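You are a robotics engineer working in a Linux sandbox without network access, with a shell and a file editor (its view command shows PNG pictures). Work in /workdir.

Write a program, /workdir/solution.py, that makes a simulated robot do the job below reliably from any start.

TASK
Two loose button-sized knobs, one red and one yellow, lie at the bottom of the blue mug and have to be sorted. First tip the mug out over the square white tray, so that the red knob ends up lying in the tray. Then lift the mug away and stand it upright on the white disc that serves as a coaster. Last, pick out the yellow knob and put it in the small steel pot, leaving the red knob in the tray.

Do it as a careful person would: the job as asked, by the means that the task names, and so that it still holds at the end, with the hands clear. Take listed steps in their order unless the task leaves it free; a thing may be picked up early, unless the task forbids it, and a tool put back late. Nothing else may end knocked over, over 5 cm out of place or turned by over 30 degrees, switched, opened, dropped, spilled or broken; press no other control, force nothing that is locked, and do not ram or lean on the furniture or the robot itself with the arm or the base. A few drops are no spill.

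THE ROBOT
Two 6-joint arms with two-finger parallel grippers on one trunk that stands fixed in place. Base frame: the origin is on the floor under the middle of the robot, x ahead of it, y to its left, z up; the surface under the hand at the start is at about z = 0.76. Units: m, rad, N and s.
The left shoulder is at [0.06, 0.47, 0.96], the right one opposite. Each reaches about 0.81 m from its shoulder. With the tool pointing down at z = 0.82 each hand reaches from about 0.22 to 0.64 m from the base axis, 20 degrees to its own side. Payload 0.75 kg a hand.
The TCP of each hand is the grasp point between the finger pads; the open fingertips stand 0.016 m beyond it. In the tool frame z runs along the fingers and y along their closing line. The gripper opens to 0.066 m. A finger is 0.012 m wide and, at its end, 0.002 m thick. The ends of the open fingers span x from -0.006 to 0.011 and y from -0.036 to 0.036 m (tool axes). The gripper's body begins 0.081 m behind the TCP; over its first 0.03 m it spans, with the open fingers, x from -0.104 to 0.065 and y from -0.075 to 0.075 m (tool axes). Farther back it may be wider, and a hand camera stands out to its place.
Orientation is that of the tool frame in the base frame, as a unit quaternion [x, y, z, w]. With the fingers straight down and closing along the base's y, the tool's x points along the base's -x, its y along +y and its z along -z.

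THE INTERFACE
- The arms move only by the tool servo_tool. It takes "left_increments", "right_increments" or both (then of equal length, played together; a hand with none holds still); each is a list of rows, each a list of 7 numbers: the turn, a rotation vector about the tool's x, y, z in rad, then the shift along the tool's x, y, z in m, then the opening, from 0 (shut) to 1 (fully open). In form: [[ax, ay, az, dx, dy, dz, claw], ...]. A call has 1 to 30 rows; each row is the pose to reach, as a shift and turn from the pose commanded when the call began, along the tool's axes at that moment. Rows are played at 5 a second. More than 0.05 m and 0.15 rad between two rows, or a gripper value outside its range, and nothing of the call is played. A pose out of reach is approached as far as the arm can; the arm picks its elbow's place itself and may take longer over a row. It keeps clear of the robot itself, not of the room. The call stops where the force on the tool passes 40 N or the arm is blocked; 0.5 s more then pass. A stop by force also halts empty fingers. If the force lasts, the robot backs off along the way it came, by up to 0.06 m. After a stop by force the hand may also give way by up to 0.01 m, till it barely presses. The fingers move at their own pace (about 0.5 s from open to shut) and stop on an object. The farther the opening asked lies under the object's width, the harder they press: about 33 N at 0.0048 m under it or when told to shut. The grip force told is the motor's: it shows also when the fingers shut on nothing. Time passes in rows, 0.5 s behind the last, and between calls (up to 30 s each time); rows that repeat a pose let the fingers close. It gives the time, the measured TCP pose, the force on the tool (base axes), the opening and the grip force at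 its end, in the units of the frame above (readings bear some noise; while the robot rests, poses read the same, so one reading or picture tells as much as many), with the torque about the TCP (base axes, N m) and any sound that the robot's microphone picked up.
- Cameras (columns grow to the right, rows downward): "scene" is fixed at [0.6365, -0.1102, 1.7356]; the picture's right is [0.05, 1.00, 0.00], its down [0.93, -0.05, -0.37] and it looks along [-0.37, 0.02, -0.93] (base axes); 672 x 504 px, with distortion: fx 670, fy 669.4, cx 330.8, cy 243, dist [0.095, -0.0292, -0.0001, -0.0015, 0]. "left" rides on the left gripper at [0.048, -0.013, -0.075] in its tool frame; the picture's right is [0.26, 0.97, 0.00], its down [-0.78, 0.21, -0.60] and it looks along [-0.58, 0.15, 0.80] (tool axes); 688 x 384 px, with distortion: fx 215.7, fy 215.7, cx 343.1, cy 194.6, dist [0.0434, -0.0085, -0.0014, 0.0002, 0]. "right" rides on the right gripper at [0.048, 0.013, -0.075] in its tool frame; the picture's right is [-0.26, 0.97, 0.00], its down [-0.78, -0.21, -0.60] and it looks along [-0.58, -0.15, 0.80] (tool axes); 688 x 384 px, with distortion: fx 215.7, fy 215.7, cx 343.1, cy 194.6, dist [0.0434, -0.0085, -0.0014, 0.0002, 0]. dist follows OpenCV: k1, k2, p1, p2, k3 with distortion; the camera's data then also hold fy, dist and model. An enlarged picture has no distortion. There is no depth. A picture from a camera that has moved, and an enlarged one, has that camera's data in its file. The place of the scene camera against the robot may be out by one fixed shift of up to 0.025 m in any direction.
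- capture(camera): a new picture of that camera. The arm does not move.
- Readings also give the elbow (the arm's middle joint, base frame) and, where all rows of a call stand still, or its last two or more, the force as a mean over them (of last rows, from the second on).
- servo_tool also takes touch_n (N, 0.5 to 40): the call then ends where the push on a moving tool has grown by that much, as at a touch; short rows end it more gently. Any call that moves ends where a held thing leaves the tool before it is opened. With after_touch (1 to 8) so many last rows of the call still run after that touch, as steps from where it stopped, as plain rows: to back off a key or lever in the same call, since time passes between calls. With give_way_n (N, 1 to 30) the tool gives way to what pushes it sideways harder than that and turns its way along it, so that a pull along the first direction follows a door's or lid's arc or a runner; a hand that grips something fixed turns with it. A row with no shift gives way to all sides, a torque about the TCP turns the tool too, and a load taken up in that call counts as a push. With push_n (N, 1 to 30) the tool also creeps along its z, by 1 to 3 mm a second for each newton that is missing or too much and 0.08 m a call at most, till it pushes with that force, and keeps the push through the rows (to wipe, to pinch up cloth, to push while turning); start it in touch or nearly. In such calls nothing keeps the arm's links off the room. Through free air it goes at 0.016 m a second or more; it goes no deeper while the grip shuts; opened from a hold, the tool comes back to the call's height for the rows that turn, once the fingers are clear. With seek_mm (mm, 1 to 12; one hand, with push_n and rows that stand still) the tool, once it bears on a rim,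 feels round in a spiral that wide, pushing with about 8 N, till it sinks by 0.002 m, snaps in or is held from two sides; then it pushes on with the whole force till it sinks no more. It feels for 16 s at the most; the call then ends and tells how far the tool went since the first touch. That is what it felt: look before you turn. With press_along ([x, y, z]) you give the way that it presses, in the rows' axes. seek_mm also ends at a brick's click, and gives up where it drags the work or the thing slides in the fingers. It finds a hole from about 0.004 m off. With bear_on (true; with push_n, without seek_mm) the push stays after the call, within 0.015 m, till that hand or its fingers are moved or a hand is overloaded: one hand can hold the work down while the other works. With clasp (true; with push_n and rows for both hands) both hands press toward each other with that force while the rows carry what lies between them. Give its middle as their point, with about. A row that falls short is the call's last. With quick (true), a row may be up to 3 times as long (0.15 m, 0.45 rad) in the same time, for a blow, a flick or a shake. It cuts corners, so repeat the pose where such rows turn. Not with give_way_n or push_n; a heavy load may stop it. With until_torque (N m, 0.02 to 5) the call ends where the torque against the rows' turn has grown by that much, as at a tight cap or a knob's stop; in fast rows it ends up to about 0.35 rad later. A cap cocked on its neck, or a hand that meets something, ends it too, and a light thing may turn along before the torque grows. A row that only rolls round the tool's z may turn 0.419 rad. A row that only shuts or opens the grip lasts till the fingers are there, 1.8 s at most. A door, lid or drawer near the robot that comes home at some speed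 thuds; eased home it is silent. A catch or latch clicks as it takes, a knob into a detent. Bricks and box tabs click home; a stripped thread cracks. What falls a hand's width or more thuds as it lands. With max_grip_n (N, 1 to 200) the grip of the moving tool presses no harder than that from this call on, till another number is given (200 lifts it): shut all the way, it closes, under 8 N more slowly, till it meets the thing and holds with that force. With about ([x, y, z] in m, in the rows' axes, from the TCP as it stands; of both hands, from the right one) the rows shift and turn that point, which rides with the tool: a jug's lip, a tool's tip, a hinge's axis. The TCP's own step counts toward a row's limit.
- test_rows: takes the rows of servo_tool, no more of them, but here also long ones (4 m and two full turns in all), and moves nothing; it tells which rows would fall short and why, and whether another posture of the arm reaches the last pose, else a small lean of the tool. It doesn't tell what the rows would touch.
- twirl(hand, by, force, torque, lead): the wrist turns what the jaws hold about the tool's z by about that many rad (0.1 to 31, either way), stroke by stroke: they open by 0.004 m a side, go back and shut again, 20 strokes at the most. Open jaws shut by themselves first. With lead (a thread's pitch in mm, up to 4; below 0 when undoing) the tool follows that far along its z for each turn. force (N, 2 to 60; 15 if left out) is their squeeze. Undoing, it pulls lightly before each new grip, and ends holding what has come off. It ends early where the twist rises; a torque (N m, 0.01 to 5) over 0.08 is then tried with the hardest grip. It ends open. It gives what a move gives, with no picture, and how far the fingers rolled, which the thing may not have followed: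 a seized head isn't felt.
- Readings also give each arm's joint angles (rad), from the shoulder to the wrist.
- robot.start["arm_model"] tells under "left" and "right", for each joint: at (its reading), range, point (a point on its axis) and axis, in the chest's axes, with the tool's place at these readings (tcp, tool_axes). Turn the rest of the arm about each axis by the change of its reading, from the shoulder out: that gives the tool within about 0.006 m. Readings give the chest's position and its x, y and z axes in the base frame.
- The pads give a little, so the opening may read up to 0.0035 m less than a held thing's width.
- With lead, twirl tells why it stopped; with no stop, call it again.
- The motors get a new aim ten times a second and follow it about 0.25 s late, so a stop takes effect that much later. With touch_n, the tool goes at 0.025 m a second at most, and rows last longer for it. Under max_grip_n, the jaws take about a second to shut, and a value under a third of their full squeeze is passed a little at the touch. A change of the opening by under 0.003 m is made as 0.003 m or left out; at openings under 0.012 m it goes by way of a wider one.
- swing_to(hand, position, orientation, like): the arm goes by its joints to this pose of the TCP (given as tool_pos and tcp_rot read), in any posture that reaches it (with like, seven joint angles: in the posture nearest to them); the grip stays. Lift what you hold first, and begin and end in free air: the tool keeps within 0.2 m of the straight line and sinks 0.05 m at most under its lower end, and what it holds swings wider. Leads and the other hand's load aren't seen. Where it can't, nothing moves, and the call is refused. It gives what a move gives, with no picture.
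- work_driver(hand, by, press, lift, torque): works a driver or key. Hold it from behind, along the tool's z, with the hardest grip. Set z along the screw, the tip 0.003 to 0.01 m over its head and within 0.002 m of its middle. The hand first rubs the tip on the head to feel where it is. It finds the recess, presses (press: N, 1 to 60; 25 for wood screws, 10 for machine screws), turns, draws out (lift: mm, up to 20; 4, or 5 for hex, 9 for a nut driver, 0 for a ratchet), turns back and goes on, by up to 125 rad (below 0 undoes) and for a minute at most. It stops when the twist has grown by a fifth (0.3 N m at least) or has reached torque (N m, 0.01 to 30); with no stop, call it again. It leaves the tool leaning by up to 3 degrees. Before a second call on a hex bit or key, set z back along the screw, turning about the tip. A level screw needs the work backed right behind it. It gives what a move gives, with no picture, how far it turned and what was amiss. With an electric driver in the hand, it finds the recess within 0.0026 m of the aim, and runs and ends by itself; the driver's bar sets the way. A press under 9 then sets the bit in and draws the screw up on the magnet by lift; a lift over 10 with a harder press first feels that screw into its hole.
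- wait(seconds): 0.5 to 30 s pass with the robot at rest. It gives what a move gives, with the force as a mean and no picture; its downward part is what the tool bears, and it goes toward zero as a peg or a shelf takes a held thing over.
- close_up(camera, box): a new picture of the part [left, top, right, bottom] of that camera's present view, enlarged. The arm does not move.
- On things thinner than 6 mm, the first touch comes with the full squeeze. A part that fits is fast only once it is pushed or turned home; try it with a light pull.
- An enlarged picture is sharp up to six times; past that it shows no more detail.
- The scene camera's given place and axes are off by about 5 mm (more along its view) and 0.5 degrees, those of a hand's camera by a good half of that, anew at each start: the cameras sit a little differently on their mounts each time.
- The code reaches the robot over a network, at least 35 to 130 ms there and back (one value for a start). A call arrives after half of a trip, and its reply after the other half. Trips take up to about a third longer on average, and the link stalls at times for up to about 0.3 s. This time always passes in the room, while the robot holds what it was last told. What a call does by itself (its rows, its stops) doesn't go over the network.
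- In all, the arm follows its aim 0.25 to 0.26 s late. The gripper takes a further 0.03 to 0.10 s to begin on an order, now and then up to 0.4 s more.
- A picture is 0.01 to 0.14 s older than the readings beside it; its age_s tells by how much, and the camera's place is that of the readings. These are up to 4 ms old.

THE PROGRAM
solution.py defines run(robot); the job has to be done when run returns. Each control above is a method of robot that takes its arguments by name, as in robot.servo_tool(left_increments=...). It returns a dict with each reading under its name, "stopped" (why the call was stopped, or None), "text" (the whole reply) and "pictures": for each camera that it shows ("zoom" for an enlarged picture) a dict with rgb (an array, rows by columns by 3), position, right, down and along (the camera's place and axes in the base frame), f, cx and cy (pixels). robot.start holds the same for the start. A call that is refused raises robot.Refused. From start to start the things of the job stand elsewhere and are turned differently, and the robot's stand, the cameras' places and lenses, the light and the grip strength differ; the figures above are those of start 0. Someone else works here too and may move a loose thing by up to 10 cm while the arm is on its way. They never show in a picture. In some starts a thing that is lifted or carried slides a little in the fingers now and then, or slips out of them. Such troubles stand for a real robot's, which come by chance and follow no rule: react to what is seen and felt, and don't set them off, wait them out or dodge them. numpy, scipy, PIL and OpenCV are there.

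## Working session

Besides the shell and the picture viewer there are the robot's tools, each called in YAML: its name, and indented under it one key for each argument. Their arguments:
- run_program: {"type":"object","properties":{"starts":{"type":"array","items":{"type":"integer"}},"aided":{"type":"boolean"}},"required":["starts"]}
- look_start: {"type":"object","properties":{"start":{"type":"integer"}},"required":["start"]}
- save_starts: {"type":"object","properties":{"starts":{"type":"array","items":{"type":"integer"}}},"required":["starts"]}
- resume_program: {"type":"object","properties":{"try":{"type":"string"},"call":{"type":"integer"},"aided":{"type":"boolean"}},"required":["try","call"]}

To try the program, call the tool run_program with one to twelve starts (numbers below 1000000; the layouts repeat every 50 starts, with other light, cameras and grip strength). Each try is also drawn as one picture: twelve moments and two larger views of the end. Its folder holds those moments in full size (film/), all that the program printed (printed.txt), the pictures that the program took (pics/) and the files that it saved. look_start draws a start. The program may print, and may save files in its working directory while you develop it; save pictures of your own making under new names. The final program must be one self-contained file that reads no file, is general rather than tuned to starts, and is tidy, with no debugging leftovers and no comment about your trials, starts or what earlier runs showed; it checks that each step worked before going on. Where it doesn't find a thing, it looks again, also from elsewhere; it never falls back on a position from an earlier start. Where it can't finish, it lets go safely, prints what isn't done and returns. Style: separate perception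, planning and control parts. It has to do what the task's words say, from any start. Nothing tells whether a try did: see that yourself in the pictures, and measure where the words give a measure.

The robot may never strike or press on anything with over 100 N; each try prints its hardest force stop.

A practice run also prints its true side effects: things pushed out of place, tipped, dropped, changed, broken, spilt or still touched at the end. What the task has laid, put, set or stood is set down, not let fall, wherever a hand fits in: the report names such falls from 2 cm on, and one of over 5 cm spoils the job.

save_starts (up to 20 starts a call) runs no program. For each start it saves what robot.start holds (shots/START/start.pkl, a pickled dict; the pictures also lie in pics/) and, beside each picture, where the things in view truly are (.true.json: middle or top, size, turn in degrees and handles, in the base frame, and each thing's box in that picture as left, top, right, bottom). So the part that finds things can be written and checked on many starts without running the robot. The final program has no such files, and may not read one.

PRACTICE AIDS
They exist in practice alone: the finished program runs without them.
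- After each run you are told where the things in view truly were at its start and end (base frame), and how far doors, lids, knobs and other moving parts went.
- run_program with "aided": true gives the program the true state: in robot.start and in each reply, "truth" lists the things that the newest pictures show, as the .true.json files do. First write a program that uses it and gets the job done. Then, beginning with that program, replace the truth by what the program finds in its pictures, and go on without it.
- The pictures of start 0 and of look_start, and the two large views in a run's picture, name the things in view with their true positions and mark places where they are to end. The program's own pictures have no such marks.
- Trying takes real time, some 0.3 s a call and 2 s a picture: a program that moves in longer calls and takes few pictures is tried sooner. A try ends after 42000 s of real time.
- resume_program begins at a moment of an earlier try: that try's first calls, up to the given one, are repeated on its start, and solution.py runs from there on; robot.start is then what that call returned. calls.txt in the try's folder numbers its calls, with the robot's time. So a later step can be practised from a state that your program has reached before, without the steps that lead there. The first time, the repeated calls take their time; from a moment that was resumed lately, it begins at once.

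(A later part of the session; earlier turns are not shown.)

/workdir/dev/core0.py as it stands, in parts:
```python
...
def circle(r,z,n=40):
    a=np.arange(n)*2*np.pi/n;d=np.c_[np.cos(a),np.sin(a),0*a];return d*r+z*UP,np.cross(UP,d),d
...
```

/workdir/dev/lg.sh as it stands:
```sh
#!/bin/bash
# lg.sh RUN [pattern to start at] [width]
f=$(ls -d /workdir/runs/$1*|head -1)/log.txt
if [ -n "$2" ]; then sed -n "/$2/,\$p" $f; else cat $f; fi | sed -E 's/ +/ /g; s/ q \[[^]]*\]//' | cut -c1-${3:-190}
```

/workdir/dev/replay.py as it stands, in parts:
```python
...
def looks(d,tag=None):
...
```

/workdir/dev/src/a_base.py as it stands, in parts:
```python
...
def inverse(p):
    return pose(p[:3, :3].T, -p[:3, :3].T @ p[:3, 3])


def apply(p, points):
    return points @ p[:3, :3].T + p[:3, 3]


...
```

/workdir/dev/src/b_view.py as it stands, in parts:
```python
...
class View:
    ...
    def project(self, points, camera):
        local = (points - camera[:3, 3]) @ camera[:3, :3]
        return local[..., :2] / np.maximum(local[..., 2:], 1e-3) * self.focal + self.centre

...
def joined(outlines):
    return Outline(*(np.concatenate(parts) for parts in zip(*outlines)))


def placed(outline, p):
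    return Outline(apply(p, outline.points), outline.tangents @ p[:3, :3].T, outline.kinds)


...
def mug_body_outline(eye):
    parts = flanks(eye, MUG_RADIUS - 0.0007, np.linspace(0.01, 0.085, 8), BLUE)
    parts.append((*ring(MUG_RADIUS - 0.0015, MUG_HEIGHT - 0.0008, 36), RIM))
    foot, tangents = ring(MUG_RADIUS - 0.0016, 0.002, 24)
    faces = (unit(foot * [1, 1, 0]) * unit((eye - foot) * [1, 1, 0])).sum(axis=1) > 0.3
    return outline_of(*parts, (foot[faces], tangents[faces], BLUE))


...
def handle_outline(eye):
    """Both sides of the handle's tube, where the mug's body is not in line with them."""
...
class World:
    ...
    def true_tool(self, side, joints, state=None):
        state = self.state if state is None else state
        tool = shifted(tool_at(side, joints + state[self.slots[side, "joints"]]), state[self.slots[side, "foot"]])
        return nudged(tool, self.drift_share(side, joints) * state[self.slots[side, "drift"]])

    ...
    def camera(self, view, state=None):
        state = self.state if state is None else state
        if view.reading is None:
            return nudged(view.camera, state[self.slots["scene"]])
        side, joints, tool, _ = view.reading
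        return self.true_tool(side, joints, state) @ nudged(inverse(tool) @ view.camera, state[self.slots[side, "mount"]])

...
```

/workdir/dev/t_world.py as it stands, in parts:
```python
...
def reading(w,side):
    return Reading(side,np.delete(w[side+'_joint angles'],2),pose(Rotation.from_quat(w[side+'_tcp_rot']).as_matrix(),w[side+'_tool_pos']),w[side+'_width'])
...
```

run_program:
  starts: [0,1,2,4,6,7]
  aided: true

```text
start 0: the program ran to its end; ended at 154 s after 94 calls; force stops 0; side effects: none; picture: runs/017_start0/film.png
truly, at the start (base frame, m): mug middle [0.455, -0.344, 0.807], turned 37.0 degrees; badge tub middle [0.402, -0.071, 0.775], turned -82.0 degrees; spare knob middle [0.432, -0.362, 0.775], turned 37.0 degrees; badge tub top [0.402, -0.071, 0.763], turned -82.0 degrees; blank disc middle [0.48, 0.17, 0.761], turned -90.0 degrees; spare knob middle [0.45, -0.348, 0.775], turned 37.0 degrees; cleaning pot middle [0.357, 0.151, 0.803], turned -101.0 degrees; mixer sixth channel fader middle [0.604, -0.285, 0.829], slid to 0.0 (shut 0.0, open 0.066); mixer fifth channel fader middle [0.604, -0.231, 0.829], slid to 0.0 (shut 0.0, open 0.066); mixer fourth channel fader middle [0.604, -0.177, 0.829], slid to 0.0 (shut 0.0, open 0.066); cassette recorder stop key middle [0.58, 0.093, 0.819], slid to -0.0 (shut 0.0, open 0.003); cassette recorder forward key middle [0.58, 0.124, 0.819], slid to -0.0 (shut 0.0, open 0.003); drum machine first step key middle [0.579, -0.496, 0.808], slid to -0.0 (shut 0.0, open 0.003); cassette recorder rewind key middle [0.58, 0.155, 0.819], slid to -0.0 (shut 0.0, open 0.003); mixer third channel fader middle [0.604, -0.123, 0.829], slid to 0.0 (shut 0.0, open 0.066); cassette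 recorder play key middle [0.58, 0.186, 0.819], slid to -0.0 (shut 0.0, open 0.003)
truly, at the end (base frame, m): mug middle [0.471, 0.188, 0.809], turned 109.0 degrees; badge tub middle [0.402, -0.07, 0.775], turned -82.0 degrees; spare knob middle [0.33, -0.096, 0.772], turned -24.0 degrees; badge tub top [0.402, -0.07, 0.763], turned -82.0 degrees; blank disc middle [0.481, 0.169, 0.761], turned -90.0 degrees; spare knob middle [0.356, 0.023, 0.772], turned -155.0 degrees; cleaning pot middle [0.357, 0.151, 0.803], turned -101.0 degrees; cassette recorder stop key middle [0.58, 0.093, 0.819], slid to -0.0 (shut 0.0, open 0.003); cassette recorder forward key middle [0.58, 0.124, 0.819], slid to -0.0 (shut 0.0, open 0.003); cassette recorder rewind key middle [0.58, 0.155, 0.819], slid to -0.0 (shut 0.0, open 0.003); mixer second channel fader middle [0.604, -0.069, 0.829], slid to 0.0 (shut 0.0, open 0.066); cassette recorder play key middle [0.58, 0.186, 0.819], slid to -0.0 (shut 0.0, open 0.003); cassette recorder level knob middle [0.633, 0.099, 0.825], turned to 135.0 degrees (shut 0.0, open 270.0); mixer first channel fader middle [0.637, -0.015, 0.829], slid to 0.033 (shut 0.0, open 0.066); cassette recorder record key middle [0.58, 0.217, 0.819], slid to -0.0 (shut 0.0, open 0.003); mixer third channel fader middle [0.604, -0.123, 0.829], slid to 0.0 (shut 0.0, open 0.066)
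truly, parts that move: mixer sixth channel fader slides from 0 (shut) to 66 (open) mm: 0 at the start, 0 to 0 on the way, 0 at the end; mixer fifth channel fader slides from 0 (shut) to 66 (open) mm: 0 at the start, 0 to 0 on the way, 0 at the end; mixer fourth channel fader slides from 0 (shut) to 66 (open) mm: 0 at the start, 0 to 0 on the way, 0 at the end; cassette recorder stop key slides from 0 (shut) to 3 (open) mm: -0 at the start, -0 to -0 on the way, -0 at the end; cassette recorder forward key slides from 0 (shut) to 3 (open) mm: -0 at the start, -0 to -0 on the way, -0 at the end; drum machine first step key slides from 0 (shut) to 3 (open) mm: -0 at the start, -0 to -0 on the way, -0 at the end; cassette recorder rewind key slides from 0 (shut) to 3 (open) mm: -0 at the start, -0 to -0 on the way, -0 at the end; mixer third channel fader slides from 0 (shut) to 66 (open) mm: 0 at the start, 0 to 0 on the way, 0 at the end

start 1: the program ran to its end; ended at 150 s after 93 calls; force stops 0; side effects: none; picture: runs/017_start1/film.png
truly, at the start (base frame, m): mug middle [0.402, -0.286, 0.807], turned 97.0 degrees; badge tub middle [0.37, -0.04, 0.775], turned -90.0 degrees; spare knob middle [0.405, -0.315, 0.775], turned 97.0 degrees; badge tub top [0.37, -0.04, 0.763], turned -90.0 degrees; blank disc middle [0.43, 0.17, 0.761], turned -90.0 degrees; spare knob middle [0.403, -0.293, 0.775], turned 97.0 degrees; cleaning pot middle [0.303, 0.218, 0.803], turned 17.0 degrees; cassette recorder stop key middle [0.53, 0.093, 0.819], slid to -0.0 (shut 0.0, open 0.003); cassette recorder forward key middle [0.53, 0.124, 0.819], slid to -0.0 (shut 0.0, open 0.003); mixer second channel fader middle [0.554, -0.069, 0.829], slid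 to 0.0 (shut 0.0, open 0.066); cassette recorder rewind key middle [0.53, 0.155, 0.819], slid to -0.0 (shut 0.0, open 0.003); mixer first channel fader middle [0.587, -0.015, 0.829], slid to 0.033 (shut 0.0, open 0.066); cassette recorder level knob middle [0.583, 0.099, 0.825], turned to 135.0 degrees (shut 0.0, open 270.0); cassette recorder play key middle [0.53, 0.186, 0.819], slid to -0.0 (shut 0.0, open 0.003); mixer third channel fader middle [0.554, -0.123, 0.829], slid to 0.0 (shut 0.0, open 0.066); mixer fifth channel fader middle [0.554, -0.231, 0.829], slid to 0.0 (shut 0.0, open 0.066)
truly, at the end (base frame, m): mug middle [0.413, 0.16, 0.809], turned -165.0 degrees; badge tub middle [0.37, -0.04, 0.775], turned -90.0 degrees; spare knob middle [0.303, -0.008, 0.773], turned -62.0 degrees; badge tub top [0.37, -0.04, 0.763], turned -90.0 degrees; blank disc middle [0.431, 0.169, 0.761], turned -90.0 degrees; spare knob middle [0.323, 0.051, 0.773], turned 18.0 degrees; cleaning pot middle [0.303, 0.218, 0.803], turned 17.0 degrees; cassette recorder stop key middle [0.53, 0.093, 0.819], slid to -0.0 (shut 0.0, open 0.003); cassette recorder forward key middle [0.53, 0.124, 0.819], slid to -0.0 (shut 0.0, open 0.003); cassette recorder rewind key middle [0.53, 0.155, 0.819], slid to -0.0 (shut 0.0, open 0.003); cassette recorder play key middle [0.53, 0.186, 0.819], slid to -0.0 (shut 0.0, open 0.003); mixer second channel fader middle [0.554, -0.069, 0.829], slid to 0.0 (shut 0.0, open 0.066); cassette recorder record key middle [0.53, 0.217, 0.819], slid to -0.0 (shut 0.0, open 0.003); cassette recorder level knob middle [0.583, 0.099, 0.825], turned to 135.0 degrees (shut 0.0, open 270.0); mixer first channel fader middle [0.587, -0.015, 0.829], slid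 to 0.033 (shut 0.0, open 0.066); mixer third channel fader middle [0.554, -0.123, 0.829], slid to 0.0 (shut 0.0, open 0.066)
truly, parts that move: cassette recorder stop key slides from 0 (shut) to 3 (open) mm: -0 at the start, -0 to -0 on the way, -0 at the end; cassette recorder forward key slides from 0 (shut) to 3 (open) mm: -0 at the start, -0 to -0 on the way, -0 at the end; mixer second channel fader slides from 0 (shut) to 66 (open) mm: 0 at the start, 0 to 0 on the way, 0 at the end; cassette recorder rewind key slides from 0 (shut) to 3 (open) mm: -0 at the start, -0 to -0 on the way, -0 at the end; mixer first channel fader slides from 0 (shut) to 66 (open) mm: 33 at the start, 33 to 33 on the way, 33 at the end; cassette recorder level knob turns from 0 (shut) to 270 (open) degrees: 135 at the start, 135 to 135 on the way, 135 at the end; cassette recorder play key slides from 0 (shut) to 3 (open) mm: -0 at the start, -0 to -0 on the way, -0 at the end; mixer third channel fader slides from 0 (shut) to 66 (open) mm: 0 at the start, 0 to 0 on the way, 0 at the end

start 2: the program ran to its end; ended at 162 s after 97 calls; force stops 0; side effects: none; picture: runs/017_start2/film.png
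truly, at the start (base frame, m): mug middle [0.339, -0.292, 0.807], turned 69.0 degrees; badge tub middle [0.37, -0.09, 0.775], turned -90.0 degrees; spare knob middle [0.328, -0.319, 0.775], turned 69.0 degrees; badge tub top [0.37, -0.09, 0.763], turned -90.0 degrees; blank disc middle [0.43, 0.12, 0.761], turned -90.0 degrees; spare knob middle [0.336, -0.299, 0.775], turned 69.0 degrees; cleaning pot middle [0.331, 0.274, 0.803], turned 168.0 degrees; cassette recorder stop key middle [0.53, 0.043, 0.819], slid to -0.0 (shut 0.0, open 0.003); cassette recorder forward key middle [0.53, 0.074, 0.819], slid to -0.0 (shut 0.0, open 0.003); cassette recorder rewind key middle [0.53, 0.105, 0.819], slid to -0.0 (shut 0.0, open 0.003); cassette recorder play key middle [0.53, 0.136, 0.819], slid to -0.0 (shut 0.0, open 0.003); cassette recorder record key middle [0.53, 0.167, 0.819], slid to -0.0 (shut 0.0, open 0.003); cassette recorder level knob middle [0.583, 0.049, 0.825], turned to 135.0 degrees (shut 0.0, open 270.0); mixer second channel fader middle [0.554, -0.119, 0.829], slid to 0.0 (shut 0.0, open 0.066); mixer first channel fader middle [0.587, -0.065, 0.829], slid to 0.033 (shut 0.0, open 0.066); mixer sixth channel fader middle [0.554, -0.335, 0.829], slid to 0.0 (shut 0.0, open 0.066)
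truly, at the end (base frame, m): mug middle [0.417, 0.126, 0.809], turned 153.0 degrees; badge tub middle [0.37, -0.089, 0.775], turned -90.0 degrees; spare knob middle [0.265, -0.077, 0.773], turned -154.0 degrees; badge tub top [0.37, -0.089, 0.763], turned -90.0 degrees; blank disc middle [0.43, 0.119, 0.761], turned -90.0 degrees; spare knob middle [0.351, 0.008, 0.772], turned 126.0 degrees; cleaning pot middle [0.331, 0.274, 0.803], turned 168.0 degrees; cassette recorder stop key middle [0.53, 0.043, 0.819], slid to -0.0 (shut 0.0, open 0.003); cassette recorder forward key middle [0.53, 0.074, 0.819], slid to -0.0 (shut 0.0, open 0.003); cassette recorder rewind key middle [0.53, 0.105, 0.819], slid to -0.0 (shut 0.0, open 0.003); cassette recorder play key middle [0.53, 0.136, 0.819], slid to -0.0 (shut 0.0, open 0.003); cassette recorder level knob middle [0.583, 0.049, 0.825], turned to 135.0 degrees (shut 0.0, open 270.0); cassette recorder record key middle [0.53, 0.167, 0.819], slid to -0.0 (shut 0.0, open 0.003); mixer second channel fader middle [0.554, -0.119, 0.829], slid to 0.0 (shut 0.0, open 0.066); mixer first channel fader middle [0.587, -0.065, 0.829], slid to 0.033 (shut 0.0, open 0.066); mixer third channel fader middle [0.554, -0.173, 0.829], slid to 0.0 (shut 0.0, open 0.066)
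truly, parts that move: cassette recorder stop key slides from 0 (shut) to 3 (open) mm: -0 at the start, -0 to -0 on the way, -0 at the end; cassette recorder forward key slides from 0 (shut) to 3 (open) mm: -0 at the start, -0 to -0 on the way, -0 at the end; cassette recorder rewind key slides from 0 (shut) to 3 (open) mm: -0 at the start, -0 to -0 on the way, -0 at the end; cassette recorder play key slides from 0 (shut) to 3 (open) mm: -0 at the start, -0 to -0 on the way, -0 at the end; cassette recorder record key slides from 0 (shut) to 3 (open) mm: -0 at the start, -0 to -0 on the way, -0 at the end; cassette recorder level knob turns from 0 (shut) to 270 (open) degrees: 135 at the start, 135 to 135 on the way, 135 at the end; mixer second channel fader slides from 0 (shut) to 66 (open) mm: 0 at the start, 0 to 0 on the way, 0 at the end; mixer first channel fader slides from 0 (shut) to 66 (open) mm: 33 at the start, 33 to 33 on the way, 33 at the end

start 4: the program ran to its end; ended at 152 s after 91 calls; force stops 0; side effects: none; picture: runs/017_start4/film.png
truly, at the start (base frame, m): mug middle [0.367, -0.353, 0.807], turned -4.0 degrees; badge tub middle [0.351, -0.062, 0.775], turned -7.0 degrees; spare knob middle [0.338, -0.351, 0.775], turned -3.0 degrees; badge tub top [0.351, -0.062, 0.763], turned -7.0 degrees; blank disc middle [0.427, 0.21, 0.761], turned -90.0 degrees; spare knob middle [0.36, -0.353, 0.775], turned -3.0 degrees; cleaning pot middle [0.301, 0.151, 0.803], turned 86.0 degrees; mixer sixth channel fader middle [0.554, -0.285, 0.829], slid to 0.0 (shut 0.0, open 0.066); mixer fifth channel fader middle [0.554, -0.231, 0.829], slid to 0.0 (shut 0.0, open 0.066); mixer fourth channel fader middle [0.554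, -0.177, 0.829], slid to 0.0 (shut 0.0, open 0.066); cassette recorder stop key middle [0.53, 0.093, 0.819], slid to -0.0 (shut 0.0, open 0.003); mixer main fader middle [0.62, -0.368, 0.829], slid to 0.066 (shut 0.0, open 0.066); cassette recorder forward key middle [0.53, 0.124, 0.819], slid to -0.0 (shut 0.0, open 0.003); mixer second channel fader middle [0.554, -0.069, 0.829], slid to 0.0 (shut 0.0, open 0.066); drum machine first step key middle [0.529, -0.496, 0.808], slid to -0.0 (shut 0.0, open 0.003); mixer third channel fader middle [0.554, -0.123, 0.829], slid to 0.0 (shut 0.0, open 0.066)
truly, at the end (base frame, m): mug middle [0.281, -0.005, 0.811], turned 121.0 degrees; badge tub middle [0.351, -0.062, 0.775], turned -7.0 degrees; spare knob middle [0.309, -0.027, 0.78], turned 145.0 degrees; badge tub top [0.351, -0.062, 0.763], turned -7.0 degrees; blank disc middle [0.427, 0.21, 0.761], turned -90.0 degrees; spare knob middle [0.28, -0.04, 0.78], turned 127.0 degrees; cleaning pot middle [0.301, 0.151, 0.803], turned 86.0 degrees; mixer second channel fader middle [0.554, -0.069, 0.829], slid to 0.0 (shut 0.0, open 0.066); cassette recorder stop key middle [0.53, 0.093, 0.819], slid to -0.0 (shut 0.0, open 0.003); mixer third channel fader middle [0.554, -0.123, 0.829], slid to 0.0 (shut 0.0, open 0.066); cassette recorder forward key middle [0.53, 0.124, 0.819], slid to -0.0 (shut 0.0, open 0.003); mixer first channel fader middle [0.587, -0.015, 0.829], slid to 0.033 (shut 0.0, open 0.066); mixer fourth channel fader middle [0.554, -0.177, 0.829], slid to 0.0 (shut 0.0, open 0.066); cassette recorder rewind key middle [0.53, 0.155, 0.819], slid to -0.0 (shut 0.0, open 0.003); cassette recorder level knob middle [0.583, 0.099, 0.825], turned to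 135.0 degrees (shut 0.0, open 270.0); cassette recorder play key middle [0.53, 0.186, 0.819], slid to -0.0 (shut 0.0, open 0.003)
truly, parts that move: mixer sixth channel fader slides from 0 (shut) to 66 (open) mm: 0 at the start, 0 to 0 on the way, 0 at the end; mixer fifth channel fader slides from 0 (shut) to 66 (open) mm: 0 at the start, 0 to 0 on the way, 0 at the end; mixer fourth channel fader slides from 0 (shut) to 66 (open) mm: 0 at the start, 0 to 0 on the way, 0 at the end; cassette recorder stop key slides from 0 (shut) to 3 (open) mm: -0 at the start, -0 to -0 on the way, -0 at the end; mixer main fader slides from 0 (shut) to 66 (open) mm: 66 at the start, 66 to 66 on the way, 66 at the end; cassette recorder forward key slides from 0 (shut) to 3 (open) mm: -0 at the start, -0 to -0 on the way, -0 at the end; mixer second channel fader slides from 0 (shut) to 66 (open) mm: 0 at the start, 0 to 0 on the way, 0 at the end; drum machine first step key slides from 0 (shut) to 3 (open) mm: -0 at the start, -0 to -0 on the way, -0 at the end

start 6: the program ran to its end; ended at 156 s after 92 calls; force stops 0; side effects: none; picture: runs/017_start6/film.png
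truly, at the start (base frame, m): mug middle [0.353, -0.292, 0.807], turned 55.0 degrees; badge tub middle [0.371, -0.072, 0.775], turned 92.0 degrees; spare knob middle [0.337, -0.316, 0.775], turned 55.0 degrees; badge tub top [0.371, -0.072, 0.763], turned 92.0 degrees; blank disc middle [0.43, 0.17, 0.761], turned -90.0 degrees; spare knob middle [0.349, -0.298, 0.775], turned 55.0 degrees; cleaning pot middle [0.31, 0.291, 0.803], turned -168.0 degrees; cassette recorder stop key middle [0.53, 0.093, 0.819], slid to -0.0 (shut 0.0, open 0.003); cassette recorder forward key middle [0.53, 0.124, 0.819], slid to -0.0 (shut 0.0, open 0.003); cassette recorder rewind key middle [0.53, 0.155, 0.819], slid to -0.0 (shut 0.0, open 0.003); mixer second channel fader middle [0.554, -0.069, 0.829], slid to 0.0 (shut 0.0, open 0.066); mixer first channel fader middle [0.587, -0.015, 0.829], slid to 0.033 (shut 0.0, open 0.066); cassette recorder play key middle [0.53, 0.186, 0.819], slid to -0.0 (shut 0.0, open 0.003); cassette recorder level knob middle [0.583, 0.099, 0.825], turned to 135.0 degrees (shut 0.0, open 270.0); mixer third channel fader middle [0.554, -0.123, 0.829], slid to 0.0 (shut 0.0, open 0.066); cassette recorder record key middle [0.53, 0.217, 0.819], slid to -0.0 (shut 0.0, open 0.003)
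truly, at the end (base frame, m): mug middle [0.418, 0.17, 0.809], turned 176.0 degrees; badge tub middle [0.371, -0.072, 0.775], turned 92.0 degrees; spare knob middle [0.366, 0.009, 0.772], turned -33.0 degrees; badge tub top [0.371, -0.072, 0.763], turned 92.0 degrees; blank disc middle [0.432, 0.169, 0.761], turned -90.0 degrees; spare knob middle [0.287, -0.085, 0.772], turned -124.0 degrees; cleaning pot middle [0.31, 0.291, 0.803], turned -168.0 degrees; mixer second channel fader middle [0.554, -0.069, 0.829], slid to 0.0 (shut 0.0, open 0.066); mixer third channel fader middle [0.554, -0.123, 0.829], slid to 0.0 (shut 0.0, open 0.066); cassette recorder stop key middle [0.53, 0.093, 0.819], slid to -0.0 (shut 0.0, open 0.003); mixer fourth channel fader middle [0.554, -0.177, 0.829], slid to 0.0 (shut 0.0, open 0.066); mixer first channel fader middle [0.587, -0.015, 0.829], slid to 0.033 (shut 0.0, open 0.066); cassette recorder forward key middle [0.53, 0.124, 0.819], slid to -0.0 (shut 0.0, open 0.003); mixer fifth channel fader middle [0.554, -0.231, 0.829], slid to 0.0 (shut 0.0, open 0.066); cassette recorder rewind key middle [0.53, 0.155, 0.819], slid to -0.0 (shut 0.0, open 0.003); cassette recorder level knob middle [0.583, 0.099, 0.825], turned to 135.0 degrees (shut 0.0, open 270.0)
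truly, parts that move: cassette recorder stop key slides from 0 (shut) to 3 (open) mm: -0 at the start, -0 to -0 on the way, -0 at the end; cassette recorder forward key slides from 0 (shut) to 3 (open) mm: -0 at the start, -0 to -0 on the way, -0 at the end; cassette recorder rewind key slides from 0 (shut) to 3 (open) mm: -0 at the start, -0 to -0 on the way, -0 at the end; mixer second channel fader slides from 0 (shut) to 66 (open) mm: 0 at the start, 0 to 0 on the way, 0 at the end; mixer first channel fader slides from 0 (shut) to 66 (open) mm: 33 at the start, 33 to 33 on the way, 33 at the end; cassette recorder play key slides from 0 (shut) to 3 (open) mm: -0 at the start, -0 to -0 on the way, -0 at the end; cassette recorder level knob turns from 0 (shut) to 270 (open) degrees: 135 at the start, 135 to 135 on the way, 135 at the end; mixer third channel fader slides from 0 (shut) to 66 (open) mm: 0 at the start, 0 to 0 on the way, 0 at the end

start 7: the program ran to its end; ended at 142 s after 91 calls; force stops 0; side effects: none; picture: runs/017_start7/film.png
truly, at the start (base frame, m): mug middle [0.362, -0.306, 0.807], turned -78.0 degrees; badge tub middle [0.367, -0.096, 0.775], turned 89.0 degrees; spare knob middle [0.356, -0.277, 0.775], turned -78.0 degrees; badge tub top [0.367, -0.096, 0.763], turned 89.0 degrees; blank disc middle [0.43, 0.17, 0.761], turned -90.0 degrees; spare knob middle [0.36, -0.299, 0.775], turned -78.0 degrees; cleaning pot middle [0.333, 0.298, 0.803], turned 28.0 degrees; cassette recorder stop key middle [0.53, 0.093, 0.819], slid to -0.0 (shut 0.0, open 0.003); cassette recorder forward key middle [0.53, 0.124, 0.819], slid to -0.0 (shut 0.0, open 0.003); cassette recorder rewind key middle [0.53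, 0.155, 0.819], slid to -0.0 (shut 0.0, open 0.003); cassette recorder play key middle [0.53, 0.186, 0.819], slid to -0.0 (shut 0.0, open 0.003); cassette recorder level knob middle [0.583, 0.099, 0.825], turned to 135.0 degrees (shut 0.0, open 270.0); cassette recorder record key middle [0.53, 0.217, 0.819], slid to -0.0 (shut 0.0, open 0.003); mixer second channel fader middle [0.554, -0.069, 0.829], slid to 0.0 (shut 0.0, open 0.066); mixer first channel fader middle [0.587, -0.015, 0.829], slid to 0.033 (shut 0.0, open 0.066); mixer third channel fader middle [0.554, -0.123, 0.829], slid to 0.0 (shut 0.0, open 0.066)
truly, at the end (base frame, m): mug middle [0.417, 0.179, 0.809], turned 124.0 degrees; badge tub middle [0.367, -0.096, 0.775], turned 89.0 degrees; spare knob middle [0.365, -0.025, 0.773], turned -158.0 degrees; badge tub top [0.367, -0.096, 0.763], turned 89.0 degrees; blank disc middle [0.431, 0.169, 0.761], turned -90.0 degrees; spare knob middle [0.419, -0.06, 0.773], turned 69.0 degrees; cleaning pot middle [0.333, 0.298, 0.803], turned 28.0 degrees; mixer second channel fader middle [0.554, -0.069, 0.829], slid to 0.0 (shut 0.0, open 0.066); mixer third channel fader middle [0.554, -0.123, 0.829], slid to 0.0 (shut 0.0, open 0.066); mixer first channel fader middle [0.587, -0.015, 0.829], slid to 0.033 (shut 0.0, open 0.066); mixer fourth channel fader middle [0.554, -0.177, 0.829], slid to 0.0 (shut 0.0, open 0.066); cassette recorder stop key middle [0.53, 0.093, 0.819], slid to -0.0 (shut 0.0, open 0.003); cassette recorder forward key middle [0.53, 0.124, 0.819], slid to -0.0 (shut 0.0, open 0.003); mixer fifth channel fader middle [0.554, -0.231, 0.829], slid to 0.0 (shut 0.0, open 0.066); cassette recorder level knob middle [0.583, 0.099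, 0.825], turned to 135.0 degrees (shut 0.0, open 270.0); cassette recorder rewind key middle [0.53, 0.155, 0.819], slid to -0.0 (shut 0.0, open 0.003)
truly, parts that move: cassette recorder stop key slides from 0 (shut) to 3 (open) mm: -0 at the start, -0 to -0 on the way, -0 at the end; cassette recorder forward key slides from 0 (shut) to 3 (open) mm: -0 at the start, -0 to -0 on the way, -0 at the end; cassette recorder rewind key slides from 0 (shut) to 3 (open) mm: -0 at the start, -0 to -0 on the way, -0 at the end; cassette recorder play key slides from 0 (shut) to 3 (open) mm: -0 at the start, -0 to -0 on the way, -0 at the end; cassette recorder level knob turns from 0 (shut) to 270 (open) degrees: 135 at the start, 135 to 135 on the way, 135 at the end; cassette recorder record key slides from 0 (shut) to 3 (open) mm: -0 at the start, -0 to -0 on the way, -0 at the end; mixer second channel fader slides from 0 (shut) to 66 (open) mm: 0 at the start, 0 to 0 on the way, 0 at the end; mixer first channel fader slides from 0 (shut) to 66 (open) mm: 33 at the start, 33 to 33 on the way, 33 at the end
```

```bash
cd /workdir; grep -c '!!' runs/017*/log.txt; grep -l Traceback runs/017*/log.txt; grep -h '!!' runs/017*/log.txt | cut -c1-420; dev/lg.sh 017_start4 '> tip_mug' 250 | sed -E 's/\| tray.*pot [-0-9. ]+//' | sed -n 10,34p
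```

```text
runs/017_start0/log.txt:1
runs/017_start1/log.txt:0
runs/017_start2/log.txt:0
runs/017_start4/log.txt:1
runs/017_start6/log.txt:0
runs/017_start7/log.txt:0
   !! #56 t=101.6 None ['heard: thud']
   !! #52 t=86.6 stopped in row 23 (left hand): the held thing left the tool; the commanded pose is now the measured one ['stopped in row 23 (left hand): the held thing left the tool; the commanded pose is now the measured one']
 l follow #44 at [ 0.296 -0.025 0.888] err [-0.4 -1.9 1.1] 0.4° w 34.0
 look #45 left [] -> handle,mug,tray mug 7.8 -0.7 0.6° | mug 0.340 -0.017 0.811 t0 y37 | knob 0.317 -0.035 0.779 t0 y35 | knob 0.337 -0.022 0.779 t0 y34
 l follow #46 at [ 0.296 -0.024 0.888] err [-0.1 0. -0. ] 0.5° w 34.0
 l follow #47 at [ 0.296 -0.024 0.838] err [ 0.8 -1.1 2.8] 0.4° w 34.0
 l settle x1 #48 at [ 0.296 -0.024 0.838] err [ 0.1 0.4 -2.7] 0.2° w 34.0
 grip 0.000 -> 0.0050
 l follow #50 at [ 0.296 -0.024 0.868] err [-0.6 -1.5 -1.4] 0.3° w 5.0
 !! #52 t=86.6 stopped in row 23 (left hand): the held thing left the tool; the commanded pose is now the measured one ['stopped in row 23 (left hand): the held thing left the tool; the commanded pose is now the measured one']
 l follow #52 FAILED at [ 0.296 -0.025 0.892] err [ 0.8 -3. 6.6] 0.8° w 0.0
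 l follow #53 at [ 0.33 -0.113 0.892] err [ 1.7 -4.5 16.1] 1.9° w 0.0
 l settle x2 #55 at [ 0.33 -0.113 0.892] err [0.5 0.8 2. ] 0.3° w 0.0
 l follow #56 at [ 0.336 -0.095 0.922] err [-0.7 -0.6 1. ] 0.2° w 0.0
 l follow #57 at [ 0.34 -0.085 0.944] err [ 0.5 -0.4 4.9] 0.6° w 0.0
 l follow #60 at [ 0.296 -0.025 0.907] err [2.8 0.9 4.1] 0.7° w 0.0
 look #62 scene ['disc'] -> disc,pot,tray | mug 0.281 -0.005 0.811 t0 y121 | knob 0.309 -0.027 0.780 t97 y145 | knob 0.280 -0.040 0.780 t97 y127
 look #63 right ['disc'] -> tray | mug 0.281 -0.005 0.811 t0 y121 | knob 0.309 -0.027 0.780 t97 y145 | knob 0.280 -0.040 0.780 t97 y127
> stand_mug #63 t=112.8 left
 l follow #64 at [0.401 0.19 0.865] err [-0.2 -1.3 3.3] 0.6° w 0.0
 l settle x1 #65 at [0.401 0.19 0.865] err [ 0.5 1.9 -1.5] 0.3° w 0.0
 l follow #66 at [0.401 0.19 0.845] err [1.3 1.3 0.7] 0.2° w 0.0
 l follow #67 at [0.401 0.19 0.827] err [1.6 1.1 0.9] 0.2° w 0.0
> let_go #68 t=124.5 left
 grip 0.034 -> 0.0340
 l follow #70 at [0.403 0.191 0.893] err [-1.5 1.5 -4.3] 0.7° w 34.0
> locate #70 t=127.8 left mug
```

```bash
cd /workdir; python3 - <<'E'
import sys;sys.path.insert(0,'/workdir/dev')
from replay import *
ims=[]
for run in ('017_start0','017_start4'):
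    for r in looks('/workdir/runs/'+run,'held'):
        v,W=r['v'],r['W'];im=v.rgb.astype(np.uint8).copy();cam=W.camera(v);P=W.true_tool(v.reading.side,v.reading.joints)@inverse(r['grip'])
        eye=apply(inverse(P),cam[:3,3]);o=placed(joined([mug_body_outline(eye),handle_outline(eye)]),P)
        for p in v.project(o.points,cam):
            if abs(p).max()<3000: cv2.circle(im,tuple(p.astype(int)),2,(0,255,0),-1)
        ims.append(im)
cv2.imwrite('/tmp/m.png',np.vstack([np.hstack(ims[i:i+2]) for i in (0,2,4)])[...,::-1])
E
```

```text
(no output)
```

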